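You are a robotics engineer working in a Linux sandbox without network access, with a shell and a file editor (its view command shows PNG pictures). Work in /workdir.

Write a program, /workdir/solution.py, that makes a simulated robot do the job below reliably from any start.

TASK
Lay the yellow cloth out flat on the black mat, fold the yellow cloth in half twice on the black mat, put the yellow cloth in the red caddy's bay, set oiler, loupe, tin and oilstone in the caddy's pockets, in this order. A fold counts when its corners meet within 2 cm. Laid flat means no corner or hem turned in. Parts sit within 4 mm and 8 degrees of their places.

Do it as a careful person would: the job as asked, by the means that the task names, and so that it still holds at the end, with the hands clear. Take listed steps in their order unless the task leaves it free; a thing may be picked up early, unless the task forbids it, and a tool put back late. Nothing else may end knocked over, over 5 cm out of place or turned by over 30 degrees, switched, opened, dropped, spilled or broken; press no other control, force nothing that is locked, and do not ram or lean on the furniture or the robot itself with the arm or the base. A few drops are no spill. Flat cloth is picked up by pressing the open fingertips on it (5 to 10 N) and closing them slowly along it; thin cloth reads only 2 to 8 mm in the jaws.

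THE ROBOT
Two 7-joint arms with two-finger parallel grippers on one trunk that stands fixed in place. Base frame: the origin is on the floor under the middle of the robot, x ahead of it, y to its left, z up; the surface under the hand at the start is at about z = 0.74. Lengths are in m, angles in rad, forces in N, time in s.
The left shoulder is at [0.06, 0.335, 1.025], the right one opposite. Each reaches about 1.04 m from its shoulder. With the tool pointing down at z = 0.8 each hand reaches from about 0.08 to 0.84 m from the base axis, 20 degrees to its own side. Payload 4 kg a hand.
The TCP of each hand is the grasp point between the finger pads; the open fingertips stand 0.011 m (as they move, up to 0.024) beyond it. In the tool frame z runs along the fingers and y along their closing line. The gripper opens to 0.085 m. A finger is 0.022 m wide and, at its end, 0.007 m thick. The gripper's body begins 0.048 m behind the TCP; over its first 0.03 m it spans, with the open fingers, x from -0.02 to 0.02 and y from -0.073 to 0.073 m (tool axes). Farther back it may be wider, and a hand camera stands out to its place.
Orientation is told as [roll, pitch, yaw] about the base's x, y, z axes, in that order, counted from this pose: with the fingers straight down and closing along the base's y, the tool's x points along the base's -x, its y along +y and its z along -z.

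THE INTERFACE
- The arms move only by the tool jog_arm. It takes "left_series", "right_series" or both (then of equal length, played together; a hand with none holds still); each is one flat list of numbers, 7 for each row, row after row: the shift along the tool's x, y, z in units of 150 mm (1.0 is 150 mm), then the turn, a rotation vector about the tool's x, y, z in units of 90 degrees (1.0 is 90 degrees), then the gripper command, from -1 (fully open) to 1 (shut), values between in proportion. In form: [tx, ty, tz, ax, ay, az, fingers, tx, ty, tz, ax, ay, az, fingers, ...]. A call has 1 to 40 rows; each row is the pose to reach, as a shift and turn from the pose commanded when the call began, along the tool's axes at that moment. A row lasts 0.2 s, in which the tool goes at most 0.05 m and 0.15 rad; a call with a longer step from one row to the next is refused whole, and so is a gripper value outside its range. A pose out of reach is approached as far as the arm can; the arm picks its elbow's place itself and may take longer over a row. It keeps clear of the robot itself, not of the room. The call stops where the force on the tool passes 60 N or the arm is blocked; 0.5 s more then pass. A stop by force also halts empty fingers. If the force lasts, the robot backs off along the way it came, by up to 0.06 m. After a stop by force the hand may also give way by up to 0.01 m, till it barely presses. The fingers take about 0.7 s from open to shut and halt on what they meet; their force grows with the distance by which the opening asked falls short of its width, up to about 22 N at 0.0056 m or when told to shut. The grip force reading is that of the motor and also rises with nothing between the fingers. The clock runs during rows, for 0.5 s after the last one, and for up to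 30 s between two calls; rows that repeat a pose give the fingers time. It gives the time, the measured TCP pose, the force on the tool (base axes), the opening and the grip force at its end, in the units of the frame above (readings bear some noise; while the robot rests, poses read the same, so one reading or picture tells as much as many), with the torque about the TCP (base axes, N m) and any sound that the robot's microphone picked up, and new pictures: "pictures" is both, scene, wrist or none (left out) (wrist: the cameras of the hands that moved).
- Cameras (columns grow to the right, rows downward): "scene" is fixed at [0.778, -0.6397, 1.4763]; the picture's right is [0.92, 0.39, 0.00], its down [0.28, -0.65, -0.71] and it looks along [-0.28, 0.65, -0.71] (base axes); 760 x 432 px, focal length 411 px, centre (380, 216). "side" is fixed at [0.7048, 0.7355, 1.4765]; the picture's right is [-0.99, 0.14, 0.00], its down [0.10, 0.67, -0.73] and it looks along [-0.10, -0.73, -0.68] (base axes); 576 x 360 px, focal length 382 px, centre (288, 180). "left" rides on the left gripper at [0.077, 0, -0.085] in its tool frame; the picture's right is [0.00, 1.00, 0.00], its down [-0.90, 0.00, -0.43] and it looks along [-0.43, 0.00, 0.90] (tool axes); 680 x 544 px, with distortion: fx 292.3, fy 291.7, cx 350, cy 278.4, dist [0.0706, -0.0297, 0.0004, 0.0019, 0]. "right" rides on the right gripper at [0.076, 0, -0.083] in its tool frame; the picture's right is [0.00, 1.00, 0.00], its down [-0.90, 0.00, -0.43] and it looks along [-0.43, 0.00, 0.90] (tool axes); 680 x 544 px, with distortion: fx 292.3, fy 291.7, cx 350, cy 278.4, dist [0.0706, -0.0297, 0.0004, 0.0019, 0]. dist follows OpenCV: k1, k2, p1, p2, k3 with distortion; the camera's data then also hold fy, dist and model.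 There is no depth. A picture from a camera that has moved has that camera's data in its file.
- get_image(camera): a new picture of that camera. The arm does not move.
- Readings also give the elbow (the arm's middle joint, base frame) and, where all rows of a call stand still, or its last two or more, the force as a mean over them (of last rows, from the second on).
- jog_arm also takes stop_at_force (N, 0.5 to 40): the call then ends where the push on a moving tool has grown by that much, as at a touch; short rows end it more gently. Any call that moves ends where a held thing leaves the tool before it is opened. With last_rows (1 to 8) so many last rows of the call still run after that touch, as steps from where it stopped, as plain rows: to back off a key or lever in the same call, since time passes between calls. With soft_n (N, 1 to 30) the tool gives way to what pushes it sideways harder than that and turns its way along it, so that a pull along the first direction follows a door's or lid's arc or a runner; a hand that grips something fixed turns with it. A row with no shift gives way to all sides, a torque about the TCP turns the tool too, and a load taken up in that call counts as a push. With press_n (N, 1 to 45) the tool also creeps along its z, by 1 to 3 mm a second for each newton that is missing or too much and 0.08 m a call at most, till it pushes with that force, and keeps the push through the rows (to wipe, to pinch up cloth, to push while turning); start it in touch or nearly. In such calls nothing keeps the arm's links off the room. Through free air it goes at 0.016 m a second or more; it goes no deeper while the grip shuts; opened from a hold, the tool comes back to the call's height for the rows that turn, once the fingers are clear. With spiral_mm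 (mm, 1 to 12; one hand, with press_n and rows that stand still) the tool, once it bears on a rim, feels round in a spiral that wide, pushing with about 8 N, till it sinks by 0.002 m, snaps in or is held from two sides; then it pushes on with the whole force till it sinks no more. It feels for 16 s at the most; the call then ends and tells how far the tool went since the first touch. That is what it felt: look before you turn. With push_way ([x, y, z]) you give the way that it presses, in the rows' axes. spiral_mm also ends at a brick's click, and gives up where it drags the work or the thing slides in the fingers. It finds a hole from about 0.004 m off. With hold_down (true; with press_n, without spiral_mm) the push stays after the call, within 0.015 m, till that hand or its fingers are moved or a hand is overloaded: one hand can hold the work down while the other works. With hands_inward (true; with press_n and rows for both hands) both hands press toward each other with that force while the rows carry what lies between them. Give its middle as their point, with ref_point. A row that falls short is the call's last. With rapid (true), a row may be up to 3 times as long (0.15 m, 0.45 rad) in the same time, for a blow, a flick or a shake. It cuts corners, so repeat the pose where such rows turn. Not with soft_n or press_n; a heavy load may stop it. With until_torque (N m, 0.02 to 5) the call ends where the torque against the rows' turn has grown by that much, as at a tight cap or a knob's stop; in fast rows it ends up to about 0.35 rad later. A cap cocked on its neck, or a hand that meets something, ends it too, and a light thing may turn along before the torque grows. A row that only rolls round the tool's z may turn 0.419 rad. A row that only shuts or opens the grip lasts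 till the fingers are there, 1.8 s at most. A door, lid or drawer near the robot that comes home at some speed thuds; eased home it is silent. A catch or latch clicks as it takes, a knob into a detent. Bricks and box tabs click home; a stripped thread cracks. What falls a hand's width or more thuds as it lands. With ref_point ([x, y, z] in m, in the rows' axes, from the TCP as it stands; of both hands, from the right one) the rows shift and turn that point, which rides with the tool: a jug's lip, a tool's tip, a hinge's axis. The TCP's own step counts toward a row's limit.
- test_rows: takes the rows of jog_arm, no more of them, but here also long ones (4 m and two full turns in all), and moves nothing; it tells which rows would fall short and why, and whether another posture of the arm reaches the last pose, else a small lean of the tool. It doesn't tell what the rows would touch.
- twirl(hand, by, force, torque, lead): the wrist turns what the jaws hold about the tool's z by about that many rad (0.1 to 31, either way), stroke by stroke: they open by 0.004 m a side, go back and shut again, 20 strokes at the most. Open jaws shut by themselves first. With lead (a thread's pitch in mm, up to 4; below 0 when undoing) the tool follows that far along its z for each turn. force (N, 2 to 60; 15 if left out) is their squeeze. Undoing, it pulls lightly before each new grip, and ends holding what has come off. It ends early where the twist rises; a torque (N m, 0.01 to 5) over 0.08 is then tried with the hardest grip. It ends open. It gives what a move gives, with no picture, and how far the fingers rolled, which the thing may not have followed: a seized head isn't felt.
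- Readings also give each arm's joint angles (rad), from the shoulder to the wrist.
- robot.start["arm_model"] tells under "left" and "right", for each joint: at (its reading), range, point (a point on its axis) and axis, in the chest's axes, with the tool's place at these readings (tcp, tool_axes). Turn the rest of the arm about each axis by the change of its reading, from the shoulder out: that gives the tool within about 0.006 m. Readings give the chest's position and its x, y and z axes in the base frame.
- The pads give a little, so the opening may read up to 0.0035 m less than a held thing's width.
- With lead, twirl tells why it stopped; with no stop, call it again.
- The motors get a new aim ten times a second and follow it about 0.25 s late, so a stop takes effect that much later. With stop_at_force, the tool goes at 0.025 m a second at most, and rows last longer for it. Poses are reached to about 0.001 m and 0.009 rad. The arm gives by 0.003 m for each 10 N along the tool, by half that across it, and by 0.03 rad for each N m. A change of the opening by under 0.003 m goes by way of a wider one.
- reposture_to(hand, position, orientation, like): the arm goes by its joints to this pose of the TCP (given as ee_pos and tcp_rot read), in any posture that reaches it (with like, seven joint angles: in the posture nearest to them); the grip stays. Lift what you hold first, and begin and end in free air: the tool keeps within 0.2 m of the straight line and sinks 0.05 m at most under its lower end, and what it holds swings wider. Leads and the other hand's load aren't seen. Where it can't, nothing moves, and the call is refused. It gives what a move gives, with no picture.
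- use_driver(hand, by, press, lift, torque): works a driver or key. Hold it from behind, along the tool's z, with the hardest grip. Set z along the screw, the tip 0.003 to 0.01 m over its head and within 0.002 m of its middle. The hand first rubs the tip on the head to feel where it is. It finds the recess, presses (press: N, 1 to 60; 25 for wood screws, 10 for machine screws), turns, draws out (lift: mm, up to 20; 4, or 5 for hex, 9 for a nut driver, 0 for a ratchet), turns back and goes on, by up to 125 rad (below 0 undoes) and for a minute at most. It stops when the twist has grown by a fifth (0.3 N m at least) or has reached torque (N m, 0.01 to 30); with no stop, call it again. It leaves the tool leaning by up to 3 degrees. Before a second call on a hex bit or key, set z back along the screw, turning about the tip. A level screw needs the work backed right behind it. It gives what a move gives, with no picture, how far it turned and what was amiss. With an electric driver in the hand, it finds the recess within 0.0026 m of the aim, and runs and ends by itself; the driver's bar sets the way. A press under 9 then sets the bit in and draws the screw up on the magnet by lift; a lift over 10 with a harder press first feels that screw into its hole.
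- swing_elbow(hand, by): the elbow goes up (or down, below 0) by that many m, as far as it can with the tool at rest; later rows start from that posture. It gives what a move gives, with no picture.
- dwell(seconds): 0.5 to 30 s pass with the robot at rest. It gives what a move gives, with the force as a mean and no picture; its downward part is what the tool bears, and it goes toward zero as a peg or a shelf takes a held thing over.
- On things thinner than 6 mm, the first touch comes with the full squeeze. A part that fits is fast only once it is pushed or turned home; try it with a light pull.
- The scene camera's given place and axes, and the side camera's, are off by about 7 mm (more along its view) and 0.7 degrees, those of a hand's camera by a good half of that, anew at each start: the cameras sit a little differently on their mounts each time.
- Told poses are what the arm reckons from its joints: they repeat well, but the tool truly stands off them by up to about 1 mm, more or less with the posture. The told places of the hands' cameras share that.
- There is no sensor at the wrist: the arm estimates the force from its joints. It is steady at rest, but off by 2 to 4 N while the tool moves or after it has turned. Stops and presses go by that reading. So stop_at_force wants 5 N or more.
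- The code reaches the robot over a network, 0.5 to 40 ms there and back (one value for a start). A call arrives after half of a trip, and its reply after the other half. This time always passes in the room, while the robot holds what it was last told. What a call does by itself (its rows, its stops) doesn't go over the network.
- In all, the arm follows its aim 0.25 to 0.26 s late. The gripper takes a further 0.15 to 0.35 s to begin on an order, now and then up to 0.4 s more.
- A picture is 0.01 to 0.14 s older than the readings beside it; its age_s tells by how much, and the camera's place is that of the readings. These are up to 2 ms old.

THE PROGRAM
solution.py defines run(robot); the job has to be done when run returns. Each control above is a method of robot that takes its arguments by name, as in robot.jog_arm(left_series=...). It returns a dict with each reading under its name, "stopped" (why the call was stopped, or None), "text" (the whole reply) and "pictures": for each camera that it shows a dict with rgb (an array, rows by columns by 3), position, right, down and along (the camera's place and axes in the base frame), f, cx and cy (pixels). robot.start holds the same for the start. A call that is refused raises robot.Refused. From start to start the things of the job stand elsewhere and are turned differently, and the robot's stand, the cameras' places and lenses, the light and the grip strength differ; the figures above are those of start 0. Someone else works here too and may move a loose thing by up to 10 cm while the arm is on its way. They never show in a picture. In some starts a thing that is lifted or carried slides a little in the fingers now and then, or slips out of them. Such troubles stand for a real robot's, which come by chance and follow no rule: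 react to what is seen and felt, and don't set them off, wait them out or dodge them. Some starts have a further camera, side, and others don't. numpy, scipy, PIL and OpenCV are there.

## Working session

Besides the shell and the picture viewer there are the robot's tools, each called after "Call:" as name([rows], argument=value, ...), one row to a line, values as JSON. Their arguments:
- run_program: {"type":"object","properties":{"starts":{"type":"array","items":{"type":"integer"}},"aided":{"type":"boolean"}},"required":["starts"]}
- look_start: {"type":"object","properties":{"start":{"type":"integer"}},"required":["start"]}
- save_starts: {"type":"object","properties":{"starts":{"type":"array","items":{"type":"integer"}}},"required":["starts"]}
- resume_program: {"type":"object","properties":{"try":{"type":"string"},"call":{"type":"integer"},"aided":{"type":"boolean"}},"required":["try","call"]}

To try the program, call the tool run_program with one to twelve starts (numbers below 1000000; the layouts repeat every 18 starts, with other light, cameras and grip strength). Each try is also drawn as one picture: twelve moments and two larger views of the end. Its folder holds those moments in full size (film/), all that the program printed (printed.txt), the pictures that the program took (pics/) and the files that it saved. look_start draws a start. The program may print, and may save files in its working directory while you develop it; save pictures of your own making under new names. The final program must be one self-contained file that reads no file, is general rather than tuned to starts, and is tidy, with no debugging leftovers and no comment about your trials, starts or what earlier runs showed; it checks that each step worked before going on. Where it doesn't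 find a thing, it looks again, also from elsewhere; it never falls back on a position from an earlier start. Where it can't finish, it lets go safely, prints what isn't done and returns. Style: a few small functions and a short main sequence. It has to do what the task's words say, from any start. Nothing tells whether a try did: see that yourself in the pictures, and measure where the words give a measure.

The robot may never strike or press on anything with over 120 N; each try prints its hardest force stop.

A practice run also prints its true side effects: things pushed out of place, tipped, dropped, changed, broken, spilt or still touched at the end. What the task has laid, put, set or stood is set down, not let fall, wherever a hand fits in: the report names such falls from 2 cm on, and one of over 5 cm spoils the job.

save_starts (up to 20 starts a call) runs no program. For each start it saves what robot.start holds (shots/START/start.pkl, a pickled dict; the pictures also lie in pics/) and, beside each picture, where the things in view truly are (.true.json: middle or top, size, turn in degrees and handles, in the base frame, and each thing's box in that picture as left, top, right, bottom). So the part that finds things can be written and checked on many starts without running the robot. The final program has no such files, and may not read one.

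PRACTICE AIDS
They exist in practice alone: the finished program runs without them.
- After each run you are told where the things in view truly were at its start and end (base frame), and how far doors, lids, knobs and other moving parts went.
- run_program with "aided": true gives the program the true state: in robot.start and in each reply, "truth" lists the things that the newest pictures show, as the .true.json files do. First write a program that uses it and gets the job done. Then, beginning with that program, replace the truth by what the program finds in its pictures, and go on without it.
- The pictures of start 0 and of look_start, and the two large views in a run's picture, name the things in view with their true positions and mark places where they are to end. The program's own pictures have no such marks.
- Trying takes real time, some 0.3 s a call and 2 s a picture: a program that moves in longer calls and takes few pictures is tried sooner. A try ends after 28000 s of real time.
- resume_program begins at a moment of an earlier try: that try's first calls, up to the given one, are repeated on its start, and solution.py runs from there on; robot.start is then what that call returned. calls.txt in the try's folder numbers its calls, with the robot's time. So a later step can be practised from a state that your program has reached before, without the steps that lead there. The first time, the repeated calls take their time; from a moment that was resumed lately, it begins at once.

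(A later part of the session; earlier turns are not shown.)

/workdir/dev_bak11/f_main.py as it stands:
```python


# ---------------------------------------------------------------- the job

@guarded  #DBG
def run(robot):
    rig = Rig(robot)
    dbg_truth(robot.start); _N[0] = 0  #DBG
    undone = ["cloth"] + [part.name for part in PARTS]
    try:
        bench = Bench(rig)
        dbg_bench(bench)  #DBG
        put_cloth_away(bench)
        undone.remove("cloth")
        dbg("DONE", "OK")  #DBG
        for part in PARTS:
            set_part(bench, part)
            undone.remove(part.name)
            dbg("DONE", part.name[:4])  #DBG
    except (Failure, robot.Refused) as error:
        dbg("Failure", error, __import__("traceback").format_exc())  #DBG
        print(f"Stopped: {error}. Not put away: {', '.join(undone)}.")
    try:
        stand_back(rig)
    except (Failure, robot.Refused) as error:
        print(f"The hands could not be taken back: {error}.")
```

```bash
cd /workdir && wc -l solution.py && cat dev/a_head.py dev/b_motion.py
```

```text
1563 solution.py
"""Spread and fold the yellow cloth, lay it in the caddy, then fill the caddy's pockets."""
import itertools
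from collections import namedtuple

import cv2
import numpy as np
from scipy import ndimage
from scipy.optimize import least_squares, minimize
from scipy.spatial.transform import Rotation

HANDS = ("left", "right")
SHOULDER = {"left": np.array([0.06, 0.335, 1.025]), "right": np.array([0.06, -0.335, 1.025])}
UPPER_ARM, FOREARM = 0.421, 0.314
ARM_REACH = 0.716       # shoulder to wrist, elbow still a little bent
ARM_FOLDED = 0.27       # the same, elbow nearly fully bent
HAND_LENGTH = 0.31      # wrist to TCP
FULL_GAP = 0.085
EMPTY = 0.0006          # shut fingers that read less hold nothing
TWO_CORNERS = 0.0023    # and those that read less than this hold only one of two corners
FINGER_ROW = 305        # below this row a hand's picture shows its own fingers
MAX_LEAN = 0.72         # more would bring the hand's body down on the table
MAX_TWIST = 2.7         # how far the wrist is turned from the middle of its range
TABLE_Z = 0.74
MAT_Z = 0.743
MAT_SIDE = 0.4
OFF_TABLE = 0.245       # this far to the left of the mat's middle, cloth hangs down beside the table
HEMS = np.array([0.276, 0.296])
PATIENCE = 3600         # seconds after which the cloth is given up
PINCH_GAP = 0.038
CREASE_GAP = 0.029      # a narrow pinch leaves the cloth only one place to buckle
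TOW_ARM = 0.088         # from the corner that the folded cloth is drawn by to its middle
TOW_END = 2.42          # the direction of that in the bay
SQUARE = np.array([[-1, -1], [1, -1], [1, 1], [-1, 1]])
CADDY_SIDES = np.array([0.264, 0.24])
FLOOR_Z, STRIP_Z = 0.744, 0.76      # the caddy's floor, and the top of its strip of pockets
BAY = np.array([0.032, 0.0])        # the bay's middle in the caddy's frame
BAY_SIDES = np.array([0.192, 0.232])

# Colours are ranges of hue, saturation and brightness, in pictures scaled so that the mat is MAT_GREY.
MAT_GREY = 60
YELLOW = (33, 62), (0.42, 1), (40, 999)
RED = (-12, 11), (0.42, 1), (15, 999)
CREAM = (28, 62), (0.13, 0.4), (85, 999)
BLACK = (0, 360), (0, 0.45), (0, 85)
GLASS = (188, 216), (0.14, 0.5), (50, 999)
BLUE = (205, 238), (0.17, 0.68), (50, 999)
ORANGE = (12, 31), (0.42, 1), (45, 999)

# A part has `sides` (one figure if round) at the height `level`, where the fingers take it `bite` deep. Its pocket
# has the sides `hole` and lies at `pocket`; the hand fits in there at `heading` and `lean` (caddy's frame).
Part = namedtuple("Part", "name colours sides level height bite pocket hole heading lean")
PARTS = (
    Part("oiler", (CREAM, RED), (0.04,), 0.066, 0.118, 0.015, (-0.1, 0.092), (0.0425,), 0.0, 0.0),
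    Part("loupe", (GLASS, BLACK), (0.033,), 0.039, 0.04, 0.016, (-0.1, 0.0485), (0.031,), np.pi / 2, 0.4),
    Part("tin", (BLUE,), (0.05,), 0.032, 0.032, 0.013, (-0.1, -0.002), (0.0525,), 0.63, 0.0),
    Part("oilstone", (ORANGE,), (0.025, 0.07), 0.025, 0.025, 0.011, (-0.1, -0.0775), (0.028, 0.073), np.pi / 2, 0.0))


class Failure(Exception):
    """A step of the job cannot be finished."""


# ---------------------------------------------------------------- geometry

def unit(v):
    return np.asarray(v, float) / max(np.linalg.norm(v), 1e-9)


def direction(angle):
    return np.array([np.cos(angle), np.sin(angle)])


def bearing(v):
    return float(np.arctan2(v[1], v[0]))


def wrap(angle, period=2 * np.pi):
    return (angle + period / 2) % period - period / 2


def leftward(v):
    return np.array([-v[1], v[0]])


def from_frame(frame, points):
    """Base coordinates of points given in a flat frame (x, y, angle)."""
    ahead = direction(frame[2])
    return np.asarray(points, float) @ np.array([ahead, leftward(ahead)]) + frame[:2]


def to_frame(frame, points):
    ahead = direction(frame[2])
    return (np.asarray(points, float) - frame[:2]) @ np.array([ahead, leftward(ahead)]).T


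def at_height(points, z):
    points = np.asarray(points, float)
    return np.concatenate([points, np.broadcast_to(z, points.shape[:-1])[..., None]], -1)


# ---------------------------------------------------------------- motion
# A pose is [x, y, z, heading, lean x, lean y, gap]. The heading is the side on which the
# hand's camera stands; the lean is how far, and which way, the fingers point off the vertical.

def pose(xy, z, heading, gap, lean=(0.0, 0.0)):
    return np.array([xy[0], xy[1], z, heading, lean[0], lean[1], gap])


def changed(p, dz=0.0, shift=(0.0, 0.0), gap=None):
    return pose(p[:2] + shift, p[2] + dz, p[3], p[6] if gap is None else gap, p[4:6])


def tool_axes(p):
    turn = Rotation.from_rotvec([p[5], -p[4], 0]) * Rotation.from_euler("z", p[3])
    return turn.as_matrix() @ np.diag([1.0, -1.0, -1.0])


def attitude(axes, near):
    """The heading, of those that fit the one closest to `near`, and the lean of a tool with these axes."""
    lean = unit(axes[:2, 2]) * np.arccos(np.clip(-axes[2, 2], -1, 1))
    side = Rotation.from_rotvec([-lean[1], lean[0], 0]).apply(axes[:, 0])
    return near + wrap(bearing(side) - near), lean


def outward(hand, xy):
    return bearing(np.asarray(xy[:2]) - SHOULDER[hand][:2])


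def arm_joints(hand, p):
    """Where the elbow and the wrist are, with the elbow held up."""
    wrist = p[:3] - HAND_LENGTH * tool_axes(p)[:, 2]
    span = np.linalg.norm(wrist - SHOULDER[hand])
    along = unit(wrist - SHOULDER[hand])
    ahead = min((UPPER_ARM ** 2 - FOREARM ** 2 + span ** 2) / (2 * span), UPPER_ARM)
    up = unit([0, 0, 1] - along[2] * along)
    return SHOULDER[hand] + ahead * along + np.sqrt(UPPER_ARM ** 2 - ahead ** 2) * up, wrist


def stretch(hand, p):
    return np.linalg.norm(arm_joints(hand, p)[1] - SHOULDER[hand])


def reachable(hand, p):
    elbow, wrist = arm_joints(hand, p)
    return stretch(hand, p) <= ARM_REACH and unit(wrist - elbow) @ tool_axes(p)[:, 2] > -0.25


def body(hand, p):
    """Balls [x, y, z, radius] that cover the fingers, the hand with its cameras and the arm."""
    finger, knuckle = p[6] / 2 + 0.004, 0.038 + p[6] / 8
    balls = [(0.055, 0, -0.165, 0.045), (0, 0, -0.11, 0.045), (0, 0, -0.17, 0.048), (0, 0, -0.24, 0.05)]
    for side in (-1, 1):
        balls += [(0, side * finger, 0.01, 0.013), (0, side * (finger + 0.008), -0.025, 0.02),
                  (0, side * knuckle, -0.065, 0.028), (side * 0.072, 0, -0.095, 0.03)]
    balls = np.array(balls)
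    balls[:, :3] = balls[:, :3] @ tool_axes(p).T + p[:3]
    elbow, wrist = arm_joints(hand, p)
    return np.vstack([balls, at_height(np.linspace(elbow, wrist, 6), 0.055), at_height(np.linspace(SHOULDER[hand], elbow, 10), 0.025)])


def clearance(balls, others):
    apart = np.linalg.norm(balls[:, None, :3] - others[:, :3], axis=2)
    return np.min(apart - balls[:, 3:] - others[:, 3], initial=1.0)


def arms_apart(poses):
    return clearance(*(body(hand, poses[hand]) for hand in HANDS))


def leaned(hand, p, way=None):
    """The pose with just enough added lean, outward or along `way`, to be within reach."""
    way = direction(outward(hand, p)) if way is None else way
    p = p.copy()
    while not reachable(hand, p) and np.linalg.norm(p[4:6]) < 1.5:
        p[4:6] += 0.02 * way
    return p


def rest_pose(hand):
    """A pose beside the work, out of the other arm's way."""
    return pose(SHOULDER[hand][:2] * [1, 1.1] + [0.4, 0], 1.05, 0.0, FULL_GAP)


def other(hand):
    return HANDS[hand == "left"]


def nearest_hand(xy):
    return min(HANDS, key=lambda hand: np.linalg.norm(xy[:2] - SHOULDER[hand][:2]))


class Rig:
    """The robot, moved by poses in the base frame."""

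    def __init__(self, robot):
        self.robot = robot
        self.state = robot.start
        self.heading = {hand: outward(hand, robot.start[hand + "_ee_pos"]) + side * robot.start[hand + "_joint angles"][6]
                        for hand, side in zip(HANDS, (-1, 1))}
        self.grip = {hand: FULL_GAP for hand in HANDS}
        self.cameras = {}

    def report(self, news):
        print(f"{self.state['time']:5.0f} s: {news}")
        dbg("NEWS", news)  #DBG

    def gap(self, hand):
        return self.state[hand + "_finger_gap"]

    def pose(self, hand):
        """The measured pose, with the gap that was last asked for."""
        axes = Rotation.from_euler("xyz", self.state[hand + "_tcp_rot"]).as_matrix() * [-1, 1, -1]
        heading, lean = attitude(axes, self.heading[hand])
        place = self.state[hand + "_ee_pos"]
        return pose(place, place[2], heading, self.grip[hand], lean)

    def poses(self, hands=HANDS):
        return {hand: self.pose(hand) for hand in hands}

    def is_at(self, hand, p):
        return np.linalg.norm(self.pose(hand)[:3] - p[:3]) < 0.015

    def play(self, rows, **options):
        """Run one pose a row for each hand given; tells whether it ran without a stop."""
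        for first in range(0, len(next(iter(rows.values()))), 40):
            series = {}
            for hand, poses in rows.items():
                start = self.pose(hand)
                axes = tool_axes(start)
                numbers = []
                for p in poses[first:first + 40]:
                    numbers += list(axes.T @ (p[:3] - start[:3]) / 0.15)
                    numbers += list(Rotation.from_matrix(axes.T @ tool_axes(p)).as_rotvec() / (np.pi / 2))
                    numbers.append(np.clip(1 - 2 * p[6] / FULL_GAP, -1, 1))
                    self.heading[hand], self.grip[hand] = p[3], p[6]
                series[hand + "_series"] = [float(n) for n in numbers]
            self.state = self.robot.jog_arm(**series, **options)
            dbg_call(self, rows, first, options)  #DBG
            if self.state["stopped"]:
                return False
        return True

    def rows_through(self, paths, speed=0.24):
        last = {hand: self.pose(hand) for hand in paths}
        rows = {hand: [] for hand in paths}
        for goals in zip(*paths.values()):
            steps = [goal - last[hand] for hand, goal in zip(paths, goals)]
            count = max(max(np.linalg.norm(s[:3]) / (0.2 * speed), np.linalg.norm(s[3:6]) / 0.125) for s in steps)
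            for hand, goal in zip(paths, goals):
                rows[hand] += list(np.linspace(last[hand], goal, int(count) + 2)[1:])
                last[hand] = goal
        return rows

    def arms_meet(self, rows):
        now = {hand: self.pose(hand) for hand in HANDS}
        least = min(arms_apart({**now, **dict(zip(rows, row))}) for row in zip(*rows.values()))
        return least < min(0.0, arms_apart(now) - 0.005)

    def move(self, paths, speed=0.24, hold=0, **options):
        """Lead the hands through their waypoints, in step with each other."""
        rows = self.rows_through(paths, speed)
        if self.arms_meet(rows):
            raise Failure("the arms would have met")
        rows = {hand: poses + poses[-1:] * hold for hand, poses in rows.items()}
        for _ in range(4):
            if self.play(rows, **options):
                return True
            # Cloth that slides off an open finger also ends a call; the move then goes on.
            hand = next(iter(rows))
            if "left the tool" not in self.state["stopped"] or any(self.gap(h) < EMPTY and self.grip[h] == 0 for h in rows):
                break
            reached = np.argmin([np.linalg.norm(p[:6] - self.pose(hand)[:6]) for p in rows[hand]])
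            rows = self.rows_through({hand: poses[reached:] for hand, poses in rows.items()})
        return False

    def travel(self, goals):
        """Take empty hands to poses in free air; where their ways cross, one draws back first."""
        paths = {hand: [goal] for hand, goal in goals.items()}
        for hand in goals:
            if self.state[hand + "_joint angles"][5] < -0.5:
                self.unwind(hand)
        for hand in sorted(HANDS, key=lambda hand: self.arms_meet(self.rows_through({hand: [rest_pose(hand)]}))):
            if self.arms_meet(self.rows_through(paths)):
                self.go(hand, rest_pose(hand))
        self.move(paths)
        for hand, goal in goals.items():
            if not self.is_at(hand, goal) and not self.arms_meet(self.rows_through({hand: [goal]})):
                self.go(hand, goal)
        for hand, goal in goals.items():
            if not self.is_at(hand, goal):
                self.unwind(hand)
                self.go(hand, goal)

    def unwind(self, hand):
        """Bring an arm whose wrist is bent backward, or that is caught at a joint's limit, to its plain posture."""
        dbg("UNWIND", hand, self.state[hand + "_joint angles"])  #DBG
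        try:
            self.state = self.robot.reposture_to(
                hand=hand, position=[float(v) for v in rest_pose(hand)[:3]], orientation=[0.0, 0.0, np.pi],
                like=[0.0, 0.2, 0.0, 1.7, 0.0, 1.25, 0.0])
            dbg_truth(self.state)  #DBG
            self.heading[hand] = 0.0
        except self.robot.Refused:
            self.go(hand, rest_pose(hand))

    def go(self, hand, *waypoints, **options):
        return self.move({hand: waypoints}, **options)

    def picture(self, camera):
        reply = self.robot.get_image(camera=camera)
        dbg_truth(reply)  #DBG
        return View(reply["pictures"][camera], *self.cameras.get(camera, ()))
```

```bash
cd /workdir && cat dev/c_vision.py; cat dev/f_main.py
```

```text
# ---------------------------------------------------------------- pictures

class View:
    """A picture with its camera; `mount` corrects the camera's turn and place in its own axes, `gain` its colours."""

    def __init__(self, data, mount=(0.0,) * 6, gain=1.0):
        told = Rotation.from_matrix(np.array([data["right"], data["down"], data["along"]], float).T)
        self.data = data
        self.rgb = np.float32(np.asarray(data["rgb"]) * gain)
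        self.axes = (told * Rotation.from_rotvec(mount[:3])).as_matrix()
        self.eye = np.asarray(data["position"], float) + told.apply(mount[3:])
        self.focal = np.array([data["f"], data.get("fy", data["f"])])
        self.centre = np.array([data["cx"], data["cy"]]) - 0.5
        self.dist = np.asarray(data.get("dist", np.zeros(5)), float)

    def pixels(self, points):
        local = (np.asarray(points) - self.eye) @ self.axes
        x, y = np.moveaxis(local[..., :2] / np.maximum(local[..., 2:], 1e-3), -1, 0)
        k1, k2, p1, p2, k3 = self.dist
        r2 = np.minimum(x * x + y * y, 2.6)
        gain = 1 + r2 * (k1 + r2 * (k2 + r2 * k3))
        bent = np.stack([x * gain + p2 * r2, y * gain + p1 * r2], -1)
        bent += np.stack([x, y], -1) * np.clip(2 * (p1 * y + p2 * x), -0.1, 0.1)[..., None]
        return bent * self.focal + self.centre

    def ground(self, pixels, z):
        """Where the rays through these pixels meet the level z."""
        bent = (np.asarray(pixels, float).reshape(-1, 1, 2) - self.centre) / self.focal
        rays = at_height(cv2.undistortPoints(bent, np.eye(3), self.dist)[:, 0], 1.0) @ self.axes.T
        return self.eye[:2] + rays[:, :2] * ((z - self.eye[2]) / rays[:, 2])[:, None]

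    def sample(self, points, image=None):
        """The picture's values at a two-dimensional array of points; zero outside the picture."""
        image = self.rgb if image is None else image
        where = np.clip(self.pixels(points), -9, 9999).astype(np.float32)
        return cv2.remap(image.astype(np.float32), where, None, cv2.INTER_LINEAR)

    def mask(self, colour):
        """Where the picture has this colour, given as ranges of hue, saturation and brightness."""
        (hue_from, hue_to), (pale, deep), (dark, bright) = colour
        hue, sat, val = np.moveaxis(cv2.cvtColor(cv2.GaussianBlur(self.rgb, (0, 0), 0.6), cv2.COLOR_RGB2HSV), -1, 0)
        return ((hue - hue_from) % 360 <= hue_to - hue_from) & (pale <= sat) & (sat <= deep) & (dark <= val) & (val < bright)


class Plan:
    """A square grid on a level plane, to see pictures as from straight above."""

    def __init__(self, middle, half, z, step):
        self.origin, self.step = np.asarray(middle[:2]) - half, step
        ticks = np.arange(int(2 * half / step) + 1) * step
        self.points = at_height(np.stack(np.meshgrid(ticks, ticks), -1) + self.origin, z)

    def outlines(self, mask):
        """The outlines of the mask's patches, largest first, counter-clockwise, in metres."""
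        found = cv2.findContours(mask.astype(np.uint8), cv2.RETR_LIST, cv2.CHAIN_APPROX_NONE)[0]
        found = sorted((c for c in found if cv2.contourArea(c, True) < -8), key=cv2.contourArea, reverse=True)
        return [c[::-1, 0] * self.step + self.origin for c in found]


def area(outline):
    return cv2.contourArea(np.float32(outline))


def box_of(outline):
    """The smallest rectangle round an outline: its frame and its two sides."""
    middle, sides, angle = cv2.minAreaRect(np.float32(outline))
    return np.array([*middle, np.radians(angle)]), np.array(sides)


def viewpoint(hand, target, distance, twist, gap):
    """A pose from which the hand's camera sees the target clear of the fingers."""
    way = outward(hand, target)
    for lean in np.arange(0, 1.2, 0.03):
        p = pose(target, MAT_Z, way + twist, gap, lean * direction(way))
        p[:3] -= tool_axes(p) @ [0.077 - 0.12 * distance, 0, distance - 0.085]
        if reachable(hand, p):
            break
    return p


def look(rig, hand, target, distance, twist=0.0):
    """A picture of the target from this hand, the other hand standing back."""
    gap = FULL_GAP if rig.grip[hand] else 0.0
    rig.travel({hand: viewpoint(hand, target[:2], distance, twist, gap), other(hand): aside(other(hand), target)})
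    return rig.picture(hand)


def search(rig, name, spot, near, distance):
    """What `spot` finds in a picture of the place; failing that, in wider pictures from round about."""
    for shift in (None, (0, 0), (0, -0.22), (0, 0.22), (-0.15, 0), (0.15, 0)):
        target = np.clip(near[:2] + (shift or 0), [0.3, -0.8], [0.8, 0.6])
        found = spot(look(rig, nearest_hand(target), target, 0.56 if shift else distance))
        if found is not None:
            return found
    raise Failure(f"the {name} was not found")


def aside(hand, target):
    """A waiting pose between the target and the hand's rest, clear of the other hand and of its view."""
    side = 1 if hand == "left" else -1
    place = np.array([0.45, side * max(side * target[1] + 0.36, 0.05)])
    return pose(place, 1.0, outward(hand, place), FULL_GAP)


# ---------------------------------------------------------------- the mat

def spot_mat(view):
    """The rough frame of the dark square in a picture, or None."""
    plan = Plan((0.6, 0.0), 1.0, MAT_Z, 0.005)
    light = cv2.GaussianBlur(view.sample(plan.points).max(-1), (0, 0), 0.8)
    best, best_fill = None, 0.8
    for level in range(30, 150, 8):
        dark = cv2.morphologyEx(np.uint8((light < level) & (light > 0)), cv2.MORPH_OPEN, np.ones((7, 7)))
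        for outline in plan.outlines(dark)[:6]:
            frame, sides = box_of(outline)
            fill = area(outline) / sides.prod() - np.abs(sides - MAT_SIDE).max()
            if np.abs(sides - MAT_SIDE).max() < 0.03 and fill > best_fill:
                best, best_fill = np.array([*frame[:2], wrap(frame[2], np.pi / 2)]), fill
    return best


def steepest(values, blur):
    """For each row of samples, the fractional index of its steepest rise, and that rise."""
    rise = ndimage.gaussian_filter1d(values, blur, axis=1, order=1, mode="nearest")
    rows, best = np.arange(len(rise)), rise[:, 1:-1].argmax(1) + 1
    before, peak, after = (rise[rows, best + k] for k in (-1, 0, 1))
    return best + np.clip((after - before) / (4 * peak - 2 * before - 2 * after + 1e-9), -0.5, 0.5), peak


def mat_edge_pixels(view, mat, span):
    """For each side of the mat, the pixels where dark turns to light within `span` of it."""
    across = MAT_SIDE / 2 + np.arange(-span, span, 0.0005)
    along = np.linspace(-0.47, 0.47, 40) * MAT_SIDE
    sides = []
    for side in range(4):
        frame = mat + [0, 0, side * np.pi / 2]
        values = view.sample(at_height(from_frame(frame, np.stack(np.meshgrid(across, along), -1)), MAT_Z))[..., 1]
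        edge = np.stack([across[0] + 0.0005 * steepest(values, 4)[0], along], 1)
        pixels = view.pixels(at_height(from_frame(frame, edge), MAT_Z))
        clear = (values.min(1) > 3) & (values[:, -3:].sum(1) > 1.4 * values[:, :3].sum(1))
        sides.append(pixels[clear & (pixels[:, 1] < FINGER_ROW)])
    return sides


def fit_mount(views, mat):
    """The camera's mount correction and the mat's frame that agree best with all views of the mat."""
    def misfit(x):
        errors = [x[:3] * 0.05, x[3:6] * 0.08]
        for view, sides in zip(views, edges):
            view = View(view.data, x[:6])
            for side, pixels in enumerate(sides):
                frame = x[6:] + [0, 0, side * np.pi / 2]
                z = TABLE_Z if to_frame(frame, view.eye[:2])[0] > MAT_SIDE / 2 else MAT_Z
                if len(pixels):
                    errors.append(to_frame(frame, view.ground(pixels, z))[:, 0] - MAT_SIDE / 2)
        return np.concatenate(errors) * 1000

    x = np.concatenate([np.zeros(6), mat])
    for span in (0.035, 0.015, 0.01, 0.01):
        edges = [mat_edge_pixels(View(view.data, x[:6]), x[6:], span) for view in views]
        fit = least_squares(misfit, x, loss="cauchy", f_scale=span * 80, x_scale=0.01)
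        x = fit.x
    dbg("mount", np.round(x, 4).tolist(), len(fit.fun), np.median(np.abs(fit.fun)).round(2))  #DBG
    if np.sum(np.abs(fit.fun) < 1) < 60 * len(views):
        raise Failure("the mat's edges could not be measured")
    return x[:6], x[6:]


def find_mat(rig):
    """Turn the cameras outward and look for the mat, from further places if need be."""
    views = [View(data) for data in rig.robot.start["pictures"].values()]
    rig.move({hand: [rig.pose(hand) * [1, 1, 1, 0.6, 1, 1, 1]] for hand in HANDS})
    rig.travel({hand: rest_pose(hand) for hand in HANDS})
    for hand, y in ((None, 0), ("scene", 0), ("left", 0.2), ("right", -0.2), ("left", 0.5), ("right", -0.5)):
        if hand:
            views = [look(rig, hand, (0.68, y), 0.6) if hand in HANDS else rig.picture(hand)]
        for view in views:
            mat = spot_mat(view)
            if mat is not None:
                return mat
    raise Failure("the black mat was not found")


def calibrate(rig, mat):
    """Learn each hand camera's mount and colour cast from views of the mat; gives the mat's exact frame."""
    for hand in HANDS:
        turn = np.sign(rig.pose(hand)[3] - outward(hand, mat))
        views = [look(rig, hand, mat[:2] + shift, distance, twist * turn) for shift, distance, twist in
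                 (((0, 0), 0.46, 1.5), ((-0.02, 0.14), 0.55, 0), ((-0.02, -0.14), 0.42, 0), ((0, 0), 0.46, -1.5))]
        nearer = spot_mat(views[1])
        mount, mat = fit_mount(views, mat if nearer is None else nearer)
        grey = np.median([view.sample(Plan(mat, 0.14, MAT_Z, 0.005).points) for view in views], axis=(0, 1, 2))
        rig.cameras[hand] = mount, MAT_GREY / grey
    return mat



# ---------------------------------------------------------------- the job

@guarded  #DBG
def run(robot):
    rig, undone = Rig(robot), ["cloth"] + [part.name for part in PARTS]
    dbg_truth(robot.start); _N[0] = 0  #DBG
    try:
        bench = Bench(rig)
        dbg_bench(bench)  #DBG
        put_cloth_away(bench)
        rig.report(f"the {undone.pop(0)} lies in the bay")
        dbg("DONE", "OK")  #DBG
        for part in PARTS:
            set_part(bench, part)
            rig.report(f"the {undone.pop(0)} sits in its pocket")
            dbg("DONE", part.name[:4])  #DBG
    except (Failure, robot.Refused) as error:
        dbg("Failure", error, __import__("traceback").format_exc())  #DBG
        rig.report(f"stopped, {error}; not put away: {', '.join(undone)}")
    try:
        stand_back(rig)
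    except (Failure, robot.Refused) as error:
        rig.report(f"the hands could not be taken back, {error}")
```

```bash
cd /workdir && sed -n 1,480p dev/d_cloth.py
```

```text
# ---------------------------------------------------------------- seeing the cloth

def resampled(outline, step=0.002):
    closed = ndimage.gaussian_filter1d(outline, 1.5, axis=0, mode="wrap")
    closed = np.vstack([closed, closed[:1]])
    run = np.concatenate([[0], np.cumsum(np.linalg.norm(np.diff(closed, axis=0), axis=1))])
    ticks = np.arange(0, run[-1], step)
    return np.stack([np.interp(ticks, run, closed[:, k]) for k in (0, 1)], 1)


def spot_cloth(view):
    """The outline of the broadest yellow patch, a point every 2 mm, or None."""
    plan = Plan(view.ground(view.centre, MAT_Z)[0], 0.45, MAT_Z + 0.002, 0.001)
    mask = np.uint8(view.sample(plan.points, view.mask(YELLOW)) > 0.5)
    broad = cv2.distanceTransform(mask, cv2.DIST_L2, 3) * plan.step
    if broad.max() < 0.016:
        return None
    labels = cv2.connectedComponents(mask)[1]
    outline = resampled(plan.outlines(labels == labels.flat[broad.argmax()])[0])
    LAST[:] = [view, outline]  #DBG
    return outline


def openness(outline):
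    return area(outline) / HEMS.prod()


def depth_in(outline, point):
    return cv2.pointPolygonTest(np.float32(outline), tuple(map(float, point)), True)


def on_mat(mat, outline, margin=0.004):
    return np.abs(to_frame(mat, outline)).max() < MAT_SIDE / 2 - margin


def corners_of(outline):
    """The four corners of a roughly oblong outline: near right, far right, far left, near left."""
    frame = box_of(outline)[0]
    local = to_frame([*frame[:2], wrap(frame[2], np.pi / 2)], outline)
    return outline[np.argmax(local @ SQUARE.T, axis=0)]


def box_corners(outline):
    frame, sides = box_of(outline)
    return corners_of(from_frame(frame, SQUARE * sides / 2))


def hem_corners(outline):
    """Where the hems of a nearly open cloth point to, and how far its corners stay short of that."""
    corners = []
    for seen in corners_of(outline):
        points = at_height(np.roll(outline, -np.linalg.norm(outline - seen, axis=1).argmin(), 0), 1.0)
        x, y, scale = np.cross(np.cross(points[22], points[50]), np.cross(points[-22], points[-50]))
        corners.append((x / scale, y / scale) if scale > 0.0015 else seen)
    return np.array(corners), np.array([-depth_in(outline, corner) for corner in corners]).clip(0)


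def sides_of(outline):
    """The distances from corner to corner: right, far, left and near side."""
    corners = corners_of(outline)
    return np.linalg.norm(corners - np.roll(corners, -1, 0), axis=1)


def lies_flat(mat, outline):
    """Whether the whole cloth shows, each hem at its full length; a hem may be a little wavy if all corners are sharp."""
    short = min(np.max(np.tile(hems, 2) - sides_of(outline)) for hems in (HEMS, HEMS[::-1]))
    dbg("FLAT?", round(openness(outline), 3), sides_of(outline).round(3), on_mat(mat, outline))  #DBG
    return on_mat(mat, outline) and openness(outline) > 0.97 and short < (0.015 if hem_corners(outline)[1].max() < 0.009 else 0.009)


class Tip:
    """A point of the cloth's outline, with the outline's inner angle there and the way inward."""

    def __init__(self, outline, index, arm=8):
        self.outline, self.index, self.point = outline, index, outline[index]
        start = bearing(outline[(index + arm) % len(outline)] - self.point)
        self.angle = (bearing(outline[index - arm] - self.point) - start) % (2 * np.pi)
        self.inward, self.depth = start + self.angle / 2, 0.008


def tips_of(outline, widest=2.4):
    """The outline's tips; two that lie close together are approached askew, so that a pinch takes only one."""
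    tips = [Tip(outline, index) for index in range(len(outline))]
    least = ndimage.minimum_filter1d([tip.angle for tip in tips], 17, mode="wrap")
    tips = [tip for tip, angle in zip(tips, least) if tip.angle == angle < widest]
    for first, second in zip(tips, tips[1:] + tips[:1]):
        close = np.linalg.norm(first.point - second.point) < 0.042
        if close and depth_in(outline, (first.point + second.point) / 2) < -0.003:
            first.inward, second.inward = first.inward - 0.6, second.inward + 0.6
            first.depth = second.depth = 0.004
    return tips


def hem_doubt(first, second):
    """How little the outline from one tip on to the next looks like a whole hem with two clean corners."""
    run = np.roll(first.outline, -first.index, 0)[:(second.index - first.index) % len(first.outline)]
    chord = second.point - first.point
    bulge, length = (run - first.point) @ leftward(unit(chord)), 0.002 * len(run)
    misfit = max(HEMS[0] - (length + np.linalg.norm(chord)) / 2, 0) / 0.025 + max(length + 0.004 - HEMS[1], 0) / 0.008
    skew = sum(max((tip.angle - 1.75) / 0.3, (1.5 - tip.angle) / 0.6, 0) ** 2 for tip in (first, second))
    return misfit ** 2 + (bulge.min() / 0.015) ** 2 + (bulge.max() / 0.025) ** 2 + skew


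def pairs_to_try(outline, held):
    """Pairs of tips to lift the cloth by, best first: likely hems, then tips that lie far apart."""
    ranked, opened = [], openness(outline) > 0.6
    for first, second in itertools.permutations(tips_of(outline), 2):
        length = np.linalg.norm(first.point - second.point)
        again = sum(any(np.linalg.norm(tip.point - xy) < 0.06 for xy in held) for tip in (first, second))
        doubt = hem_doubt(first, second) + (2 * again if opened else 20 * (again == 2) + 5 * (len(held) == 1))
        if doubt < (40 if opened else 9):
            ranked.append((doubt - 40, True, (first, second)))
        if first.angle < second.angle and length > 0.19:
            ranked.append((20 - 30 * length + 20 * (again == 2) + max(first.angle, 1.7) + max(second.angle, 1.7), False, (first, second)))
    return sorted(ranked, key=lambda entry: entry[0])


# ---------------------------------------------------------------- handling the cloth

# The cloth is lifted to `hang` plus `over`, turned by `turn`, and drawn down over `run` along `way` to `end`.
Lay = namedtuple("Lay", "end way run hang turn over", defaults=[0.0])


def finger_reach(gap):
    """How far the fingertips stand beyond the TCP."""
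    return 0.025 - 2.4 * max(gap - 0.012, 0) ** 2


def tips_at(p):
    return p[:3] + finger_reach(p[6]) * tool_axes(p)[:, 2]


def regapped(p, gap):
    """The pose with another gap and the fingertips as far out as before."""
    place = tips_at(p) - finger_reach(gap) * tool_axes(p)[:, 2]
    return pose(place, place[2], p[3], gap, p[4:6])


def tips_pose(xy, z, heading, gap, lean):
    """The pose with the fingertips at xy and their lowest edge at z."""
    p = pose(xy, z, heading, gap, lean)
    axes = tool_axes(p)
    p[:3] -= finger_reach(gap) * axes[:, 2]
    p[2] += np.abs(axes[2, :2]) @ [0.011, 0.007 + gap / 2]
    return p


def on_tips(hand, xy, z, heading, gap, way=None, lean=(0.0, 0.0)):
    """The same, with as much added lean, outward or along `way`, as reach requires."""
    way = direction(outward(hand, xy)) if way is None else way
    for more in np.arange(0, 1.5, 0.02):
        p = tips_pose(xy, z, heading, gap, lean + more * way)
        if reachable(hand, p):
            break
    return p


def level_pinch(hand, xy, heading, gap, turn=0.0, lean=(0.0, 0.0)):
    """A pose with both fingertips level on the cloth, the wrist free to turn on by `turn`."""
    out = outward(hand, xy)
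    twist = wrap(heading - out, np.pi)
    way = direction(out + twist)
    p = on_tips(hand, xy, MAT_Z, out + wrap(twist + turn / 2, np.pi) - turn / 2, gap, way, lean)
    return on_tips(hand, xy + unit(p[4:6]) * min(0.04 * np.linalg.norm(p[4:6]), 0.008), MAT_Z, p[3], gap, way, lean)


def tip_pinch(hand, tip, deeper=0.0, turn=0.0, gap=PINCH_GAP):
    """A pose with a finger on either side of a tip, turned off that as little as reach allows."""
    out, spot = outward(hand, tip.point), tip.point + (tip.depth + deeper) * direction(tip.inward)
    for heading in out + wrap(tip.inward - out, np.pi) * np.linspace(1, 0, 11):
        p = level_pinch(hand, spot, heading, gap + 2 * deeper, turn)
        if np.linalg.norm(p[4:6]) < 0.55:
            break
    return p


def feasible(stations, obstacles):
    """Whether the hands can take each of these sets of poses, clear of each other and of the things about."""
    for poses in stations:
        for hand, p in poses.items():
            too_flat = p[2] < MAT_Z + 0.05 and np.linalg.norm(p[4:6]) > MAX_LEAN
            if too_flat or not reachable(hand, p) or stretch(hand, p) < ARM_FOLDED or clearance(body(hand, p), obstacles) < 0.002:
                return False
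        if len(poses) == 2 and arms_apart(poses) < 0.008:
            return False
    return True


def arranged(wishes, obstacles):
    """Poses for both hands' (xy, z, heading, gap, lean), leaned off that as little as reach and room allow."""
    def poses(more, least_gap):
        return {hand: tips_pose(xy, z, heading, max(gap, least_gap), lean + extra)
                for (hand, (xy, z, heading, gap, lean)), extra in zip(wishes.items(), more.reshape(2, 2))}

    def slack(more):
        opened = poses(more, PINCH_GAP)
        reach = [ARM_REACH - 0.002 - stretch(hand, p) for hand, p in opened.items()]
        room = [clearance(body(hand, p), obstacles) - 0.005 for hand, p in opened.items()]
        return 10 * np.array([arms_apart(opened) - 0.01, *reach, *room])

    best = minimize(lambda more: more @ more, np.zeros(4), constraints={"type": "ineq", "fun": slack},
                    method="SLSQP", options={"maxiter": 25, "ftol": 1e-4})
    return poses(best.x, 0.0)


def carry(rig, stations, **options):
    return rig.move({hand: [poses[hand] for poses in stations] for hand in stations[0]}, **options)


def raised(poses, dz, gap=None):
    return {hand: changed(p, dz=dz, gap=gap) if dz < 0.04 else leaned(hand, changed(p, dz=dz, gap=gap))
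            for hand, p in poses.items()}


def middle_of(poses):
    return np.mean([tips_at(p)[:2] for p in poses.values()], axis=0)


def moved(poses, place, turn, height):
    """The poses shifted and turned as one, so that the middle of their fingertips is at this place."""
    return {hand: on_tips(hand, from_frame([*place, turn], tips_at(p)[:2] - middle_of(poses)),
                          MAT_Z + height, p[3] + turn, p[6]) for hand, p in poses.items()}


def lay_stations(poses, lay):
    """The way up until the cloth hangs free, and the slanting way down that draws it out."""
    start, top = lay.end - lay.run * lay.way, lay.hang + lay.over
    up = [moved(poses, middle_of(poses), 0, part * top) for part in (0.5, 1)]
    up += [moved(poses, start + part * (middle_of(poses) - start), (1 - part) * lay.turn, top) for part in (0.5, 0)]
    down = [moved(poses, start + part * lay.run * lay.way, lay.turn, height * lay.hang + 0.003)
            for part, height in ((0, 1), (0.33, 0.76), (0.9, 0.1), (1, 0))]
    return up, down


def holding(rig, hands):
    return [hand for hand in hands if 0.0005 < rig.gap(hand) < 0.016]


def touch_down(rig, poses):
    """Bring the open fingertips down to the cloth; false if they meet something or do not get there."""
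    rig.travel({**{other(hand): aside(other(hand), p) for hand, p in poses.items()}, **raised(poses, 0.12)})
    carry(rig, [raised(poses, 0.055)], speed=0.12)
    free = carry(rig, [raised(poses, dz) for dz in (0.03, 0.006)], stop_at_force=10)
    return free and all(rig.is_at(hand, p) for hand, p in poses.items())


def downward(rig, hands):
    """Straight down, in the tools' axes."""
    return unit(-sum(tool_axes(rig.pose(hand))[2] for hand in hands)).tolist()


def shut_along(rig, poses, drift):
    """Press the fingertips down and shut them slowly; false if cloth that springs off a finger cuts that short."""
    rows, count = {}, int(max(map(rig.gap, poses)) / 0.0035) + 2
    for hand, p in poses.items():
        p = changed(p, rig.pose(hand)[2] - regapped(p, rig.gap(hand))[2])
        rows[hand] = [changed(regapped(p, gap), shift=np.multiply(drift, (p[6] - gap) / 2))
                      for gap in np.pad(np.linspace(rig.gap(hand), 0, count), 2, "edge")]
    return rig.play(rows, press_n=9, push_way=downward(rig, poses))


def rise(rig, hands, *heights, gap=None, **options):
    return carry(rig, [raised(rig.poses(hands), dz, gap) for dz in heights], **options)


def pinch(bench, poses, drift=(0, 0)):
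    """Press the open fingertips on the cloth, shut them along it and lift a little; true if all hands hold it.

    With a `drift`, the finger on that side stays where it is.
    """
    rig = bench.rig
    if touch_down(rig, poses) and any(shut_along(rig, poses, drift) for _ in range(12)) and holding(rig, poses) == list(poses):
        rise(rig, poses, 0.022, gap=0, speed=0.04)
        if holding(rig, poses) == list(poses):
            return True
    dbg("PINCH FAILED")  #DBG
    let_go(bench, poses)
    return False


def let_go(bench, hands, gap=PINCH_GAP):
    """Open and rise, leaving the cloth behind; gives the places of the fingertips."""
    rig, poses = bench.rig, bench.rig.poses(hands)
    shut = {hand: rig.gap(hand) for hand in hands if rig.grip[hand] == 0}
    gap = max([gap] + [thickness + 0.008 for thickness in shut.values()])
    carry(rig, [raised(poses, 0, gap)])
    top = raised(poses, 0.12)
    if len(top) == 2 and arms_apart(top) < 0.005:
        top = arranged({hand: (tips_at(p), tips_at(p)[2], p[3], gap, poses[hand][4:6]) for hand, p in top.items()}, bench.obstacles())
    carry(rig, [raised(poses, 0.015, gap), raised(poses, 0.035, gap), raised(top, 0, gap)])
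    for hand, thickness in shut.items():
        if thickness < 2 * EMPTY and clings(rig, hand):
            dbg("SLIP SNAG")  #DBG
            return trail(bench, hand)
    return [tips_at(p)[:2] for p in poses.values()]


def clings(rig, hand):
    """Whether cloth stays at the open fingertips, however high they go."""
    for dz in (0.13, 0.13, 0):
        view, tips = rig.picture(hand), tips_at(rig.pose(hand))
        share = view.sample(Plan(tips, 0.025, tips[2] - 0.01, 0.005).points, view.mask(YELLOW)).mean()
        dbg("CLINGS?", hand, share)  #DBG
        if share < 0.2:
            return False
        rig.travel({**raised(rig.poses([hand]), dz), other(hand): aside(other(hand), tips)})
    return True


def lay_out(bench, hands, stations, speed):
    """Lay the held cloth down and let go; a hand that is left holding it alone trails it over the mat."""
    rig, (up, down) = bench.rig, stations
    if not (carry(rig, up, speed=speed, hold=2) and carry(rig, down, speed=speed)):
        dbg("SLIP", rig.state["stopped"])  #DBG
        if len(hands) == 2 and len(holding(rig, hands)) == 1:
            return trail(bench, *holding(rig, hands))
    return let_go(bench, hands)


def side_of(mat):
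    """1 if the mat lies to the left, else -1."""
    return 1 if nearest_hand(mat) == "left" else -1


def trail(bench, hand):
    """Let the cloth hang from one hand and lay it down along the mat's diagonal."""
    rig, mat = bench.rig, bench.mat
    way = direction(mat[2] + side_of(mat) * np.pi / 4)
    way, run = (way, 0.44) if hand == nearest_hand(mat) else (-way, 0.25)
    end, p = mat[:2] + 0.17 * way, rig.pose(hand)
    rig.go(other(hand), max((aside(other(hand), xy) for xy in (p, end, end - run * way)), key=lambda q: abs(q[1])))
    return lay_out(bench, [hand], lay_stations({hand: p}, Lay(end, way, run, 0.39, outward(hand, end) - p[3], 0.12)), 0.21)


def give_up(bench, reason):
    """End a fold that has gone wrong, by trailing the cloth over the mat with a hand that still holds it."""
    dbg("SLIP give up", bench.rig.state["stopped"], [bench.rig.gap(hand) for hand in HANDS])  #DBG
    keep = holding(bench.rig, HANDS)[:1]
    let_go(bench, [hand for hand in HANDS if hand not in keep])
    if keep:
        trail(bench, *keep)
    bench.cloth = bench.mat[:2]
    raise Failure(reason)


# ---------------------------------------------------------------- spreading

def plan_drape(bench, tips, is_hem, deeper):
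    """Pinch poses at two tips and the lay that is to follow, or None if the hands cannot do it."""
    mat, plans = bench.mat, []
    for left, right in (tips, tips[::-1]):
        line = left.point - right.point
        if is_hem:
            body_beyond = (left.outline.mean(0) - right.point) @ leftward(line) < 0
            # A cloth that dragging has not made flat is laid with its other face up.
            body_beyond ^= openness(left.outline) > (0.95 if body_beyond else 0.74)
            way, run = direction(mat[2]) * (-1 if body_beyond else 1), 0.35
            end = from_frame(mat, [-0.17 if body_beyond else 0.135, bench.lane])
        else:
            way, run = direction(mat[2] - side_of(mat) * np.pi / 4), 0.29
            end = mat[:2] + 0.03 * way
        across = bearing(leftward(way)) % np.pi
        poses = {hand: tip_pinch(hand, tip, deeper, wrap(across - bearing(line))) for hand, tip in zip(HANDS, (left, right))}
        lay = Lay(end, way, run, 0.315, wrap(across - bearing(tips_at(poses["left"]) - tips_at(poses["right"]))))
        if abs(lay.turn) < 2.2 and feasible(sum(lay_stations(poses, lay), [poses, raised(poses, 0.12)]), bench.obstacles()):
            plans.append((max(np.linalg.norm(p[4:6]) for p in poses.values()) + 0.1 * abs(lay.turn), poses, lay))
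    return min(plans, key=lambda plan: plan[0])[1:] if plans else None


def drape(bench, outline, held, deeper):
    """Let the cloth hang between both hands and lay it out; gives where they let go, None without a fit pair of tips."""
    rig = bench.rig
    for cost, is_hem, tips in pairs_to_try(outline, held)[:10]:
        plan = plan_drape(bench, tips, is_hem, deeper)
        dbg("PAIR", round(cost, 2), is_hem, [(np.round(t.point, 3).tolist(), round(t.angle, 2)) for t in tips], plan is not None)  #DBG
        if plan:
            poses, lay = plan
            dbg_cloth(f"{'hem' if is_hem else 'far'} {cost + 40 * is_hem:.1f}", bench, poses)  #DBG
            return lay_out(bench, HANDS, lay_stations(rig.poses(), lay), 0.18) if pinch(bench, poses) else []
    return None


def shake_out(bench, outline, held, misses):
    """Pinch an outlying tip and trail the cloth over the mat by it; gives where the hand let go."""
    away, plans = np.mean(held or outline, axis=0), []
    for hand in (nearest_hand(bench.mat), other(nearest_hand(bench.mat))):
        for tip in sorted(tips_of(outline, np.pi), key=lambda tip: 0.04 * tip.angle - np.linalg.norm(tip.point - away)):
            poses = {hand: tip_pinch(hand, tip, 0.004 * (misses % 3))}
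            if feasible([poses], bench.obstacles() + [0, 0, 0, 0.008]):
                plans.append(poses)
    if not plans:
        raise Failure("no hand can get at the cloth")
    poses = plans[misses % len(plans)]
    dbg_cloth("one", bench, poses)  #DBG
    return trail(bench, *poses) if pinch(bench, poses) else []


def smooth(bench, outline, way):
    """Draw the cloth over the mat by its near (-1) or far (1) corners, which pulls the wrinkles out.

    If one of them is turned in, it is first slid out over the mat's side and back: the edge peels out what is tucked under.
    """
    def station(shift):
        return {hand: on_tips(hand, spot + shift, MAT_Z, outward(hand, spot), 0.02) for hand, spot in zip(HANDS, spots)}

    rig, mat, pair = bench.rig, bench.mat, [3, 0] if way < 0 else [2, 1]
    (ideal, lacks), seen = (values[pair] for values in hem_corners(outline)), corners_of(outline)[pair]
    side, plans = 1 - 2 * lacks.argmax(), [(seen, 0.026, 0.0)]
    if openness(outline) > 0.88 and lacks.max() > 0.009:
        over = min(1.4 * lacks.max() + 0.012, 0.05)
        plans.insert(0, (ideal, over + 0.02, side * (MAT_SIDE / 2 + over) - to_frame(mat, ideal[lacks.argmax()])[1]))
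    for (corners, inset, swerve), reach in itertools.product(plans, (-0.158, -0.145, -0.13) if way < 0 else (0.15, 0.13, 0.11)):
        angle = bearing(corners[0] - corners[1]) - np.pi / 2
        spots = [from_frame([*corner, angle], [-0.026 * way, inward * inset]) for corner, inward in zip(corners, (-1, 1))]
        poses = station(0)
        ends = moved(poses, from_frame(mat, [reach, bench.lane]), mat[2] - angle, 0.0)
        halfway = moved(poses, (middle_of(poses) + middle_of(ends)) / 2, (mat[2] - angle) / 2, 0.0)
        stations = [station(swerve * leftward(direction(mat[2]))), poses, halfway, ends]
        if feasible(stations, bench.obstacles()):
            dbg_cloth(f"{'wipe' if swerve else 'drag'} {way}", bench, poses)  #DBG
            if touch_down(rig, poses):
                carry(rig, [raised(poses, -0.0005)], speed=0.02, hold=1)
                carry(rig, [raised(poses, -0.0005) for poses in stations], speed=0.05)
                bench.cloth = bench.cloth + middle_of(ends) - middle_of(poses)
            rise(rig, HANDS, 0.02, 0.12)
            return


def iron(bench, hand, corner, way, span, height):
    """Hold the cloth down with one fingertip, `span` inside a corner, while the other strokes that corner out along `way`."""
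    stroke = [{hand: changed(level_pinch(hand, corner - (span - gap / 2) * way, bearing(way) + np.pi / 2, gap, lean=0.05 * way), height)}
              for gap in np.linspace(0, span, int(span / 0.004))]
    for poses in stroke:
        poses[hand][3] = stroke[0][hand][3]
    if feasible(stroke, bench.obstacles()):
        if touch_down(bench.rig, stroke[0]):
            carry(bench.rig, stroke[:1] + stroke, speed=0.03, hold=2)
        rise(bench.rig, [hand], 0.02, 0.12)


def nearly_open(mat, outline):
    """Whether the cloth lies square to the mat, and open enough to be pulled smooth."""
    askew = abs(wrap(box_of(outline)[0][2] - mat[2], np.pi / 2))
    return askew < 0.3 and openness(outline) > (0.62 if sides_of(outline).min() > 0.195 else 0.72)


def touch_up(bench, outline):
    """Pull a nearly open cloth smooth, ending on the mat's near part, and stroke its corners flat; gives its outline."""
    mat, flaws = bench.mat, []
    while nearly_open(mat, outline) and (len(flaws) < 2 or flaws[-1] < flaws[-2] - 0.008):
        for way in (1, -1) if to_frame(mat, bench.cloth)[0] < -0.005 else (-1, 1, -1):
            if nearly_open(mat, outline) and not (way > 0 and lies_flat(mat, outline)):
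                smooth(bench, outline, way)
                outline = bench.see_cloth()
        if openness(outline) > 0.97 and not lies_flat(mat, outline):
            corners, lacks = hem_corners(outline)
            corner, hand = corners[lacks.argmax()], "left" if lacks.argmax() > 1 else "right"
            dbg_cloth(f"iron {lacks.argmax()}", bench)  #DBG
            iron(bench, hand, corner, unit(corner - corners.mean(0)), min(2 * lacks.max() + 0.03, FULL_GAP), -0.0005)
            outline = bench.see_cloth()
        if openness(outline) < 0.93 or lies_flat(mat, outline):
            break
        flaws.append(2 * HEMS.sum() - sides_of(outline).sum())
    return outline


def spread(bench):
    """Hang the cloth up and lay it down until it lies flat on the mat; gives its outline."""
    mat, held, misses, history = bench.mat, [], 0, []
    while bench.rig.state["time"] < PATIENCE:
        outline = bench.see_cloth() if misses else touch_up(bench, bench.see_cloth())
        if lies_flat(mat, outline) and nearly_open(mat, outline):
            bench.rig.report("the cloth lies flat")
            return outline
        history.append(openness(outline))
        afresh = misses > 2 or not on_mat(mat, bench.cloth) or max(history) < max(history[:-3], default=-1) + 0.03
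        other_hem = history[-1] < np.clip(max(history[:-1], default=0) + 0.03, 0.72, 0.95)
        ends = None if afresh else drape(bench, outline, held if other_hem else [], 0.004 * misses)
```

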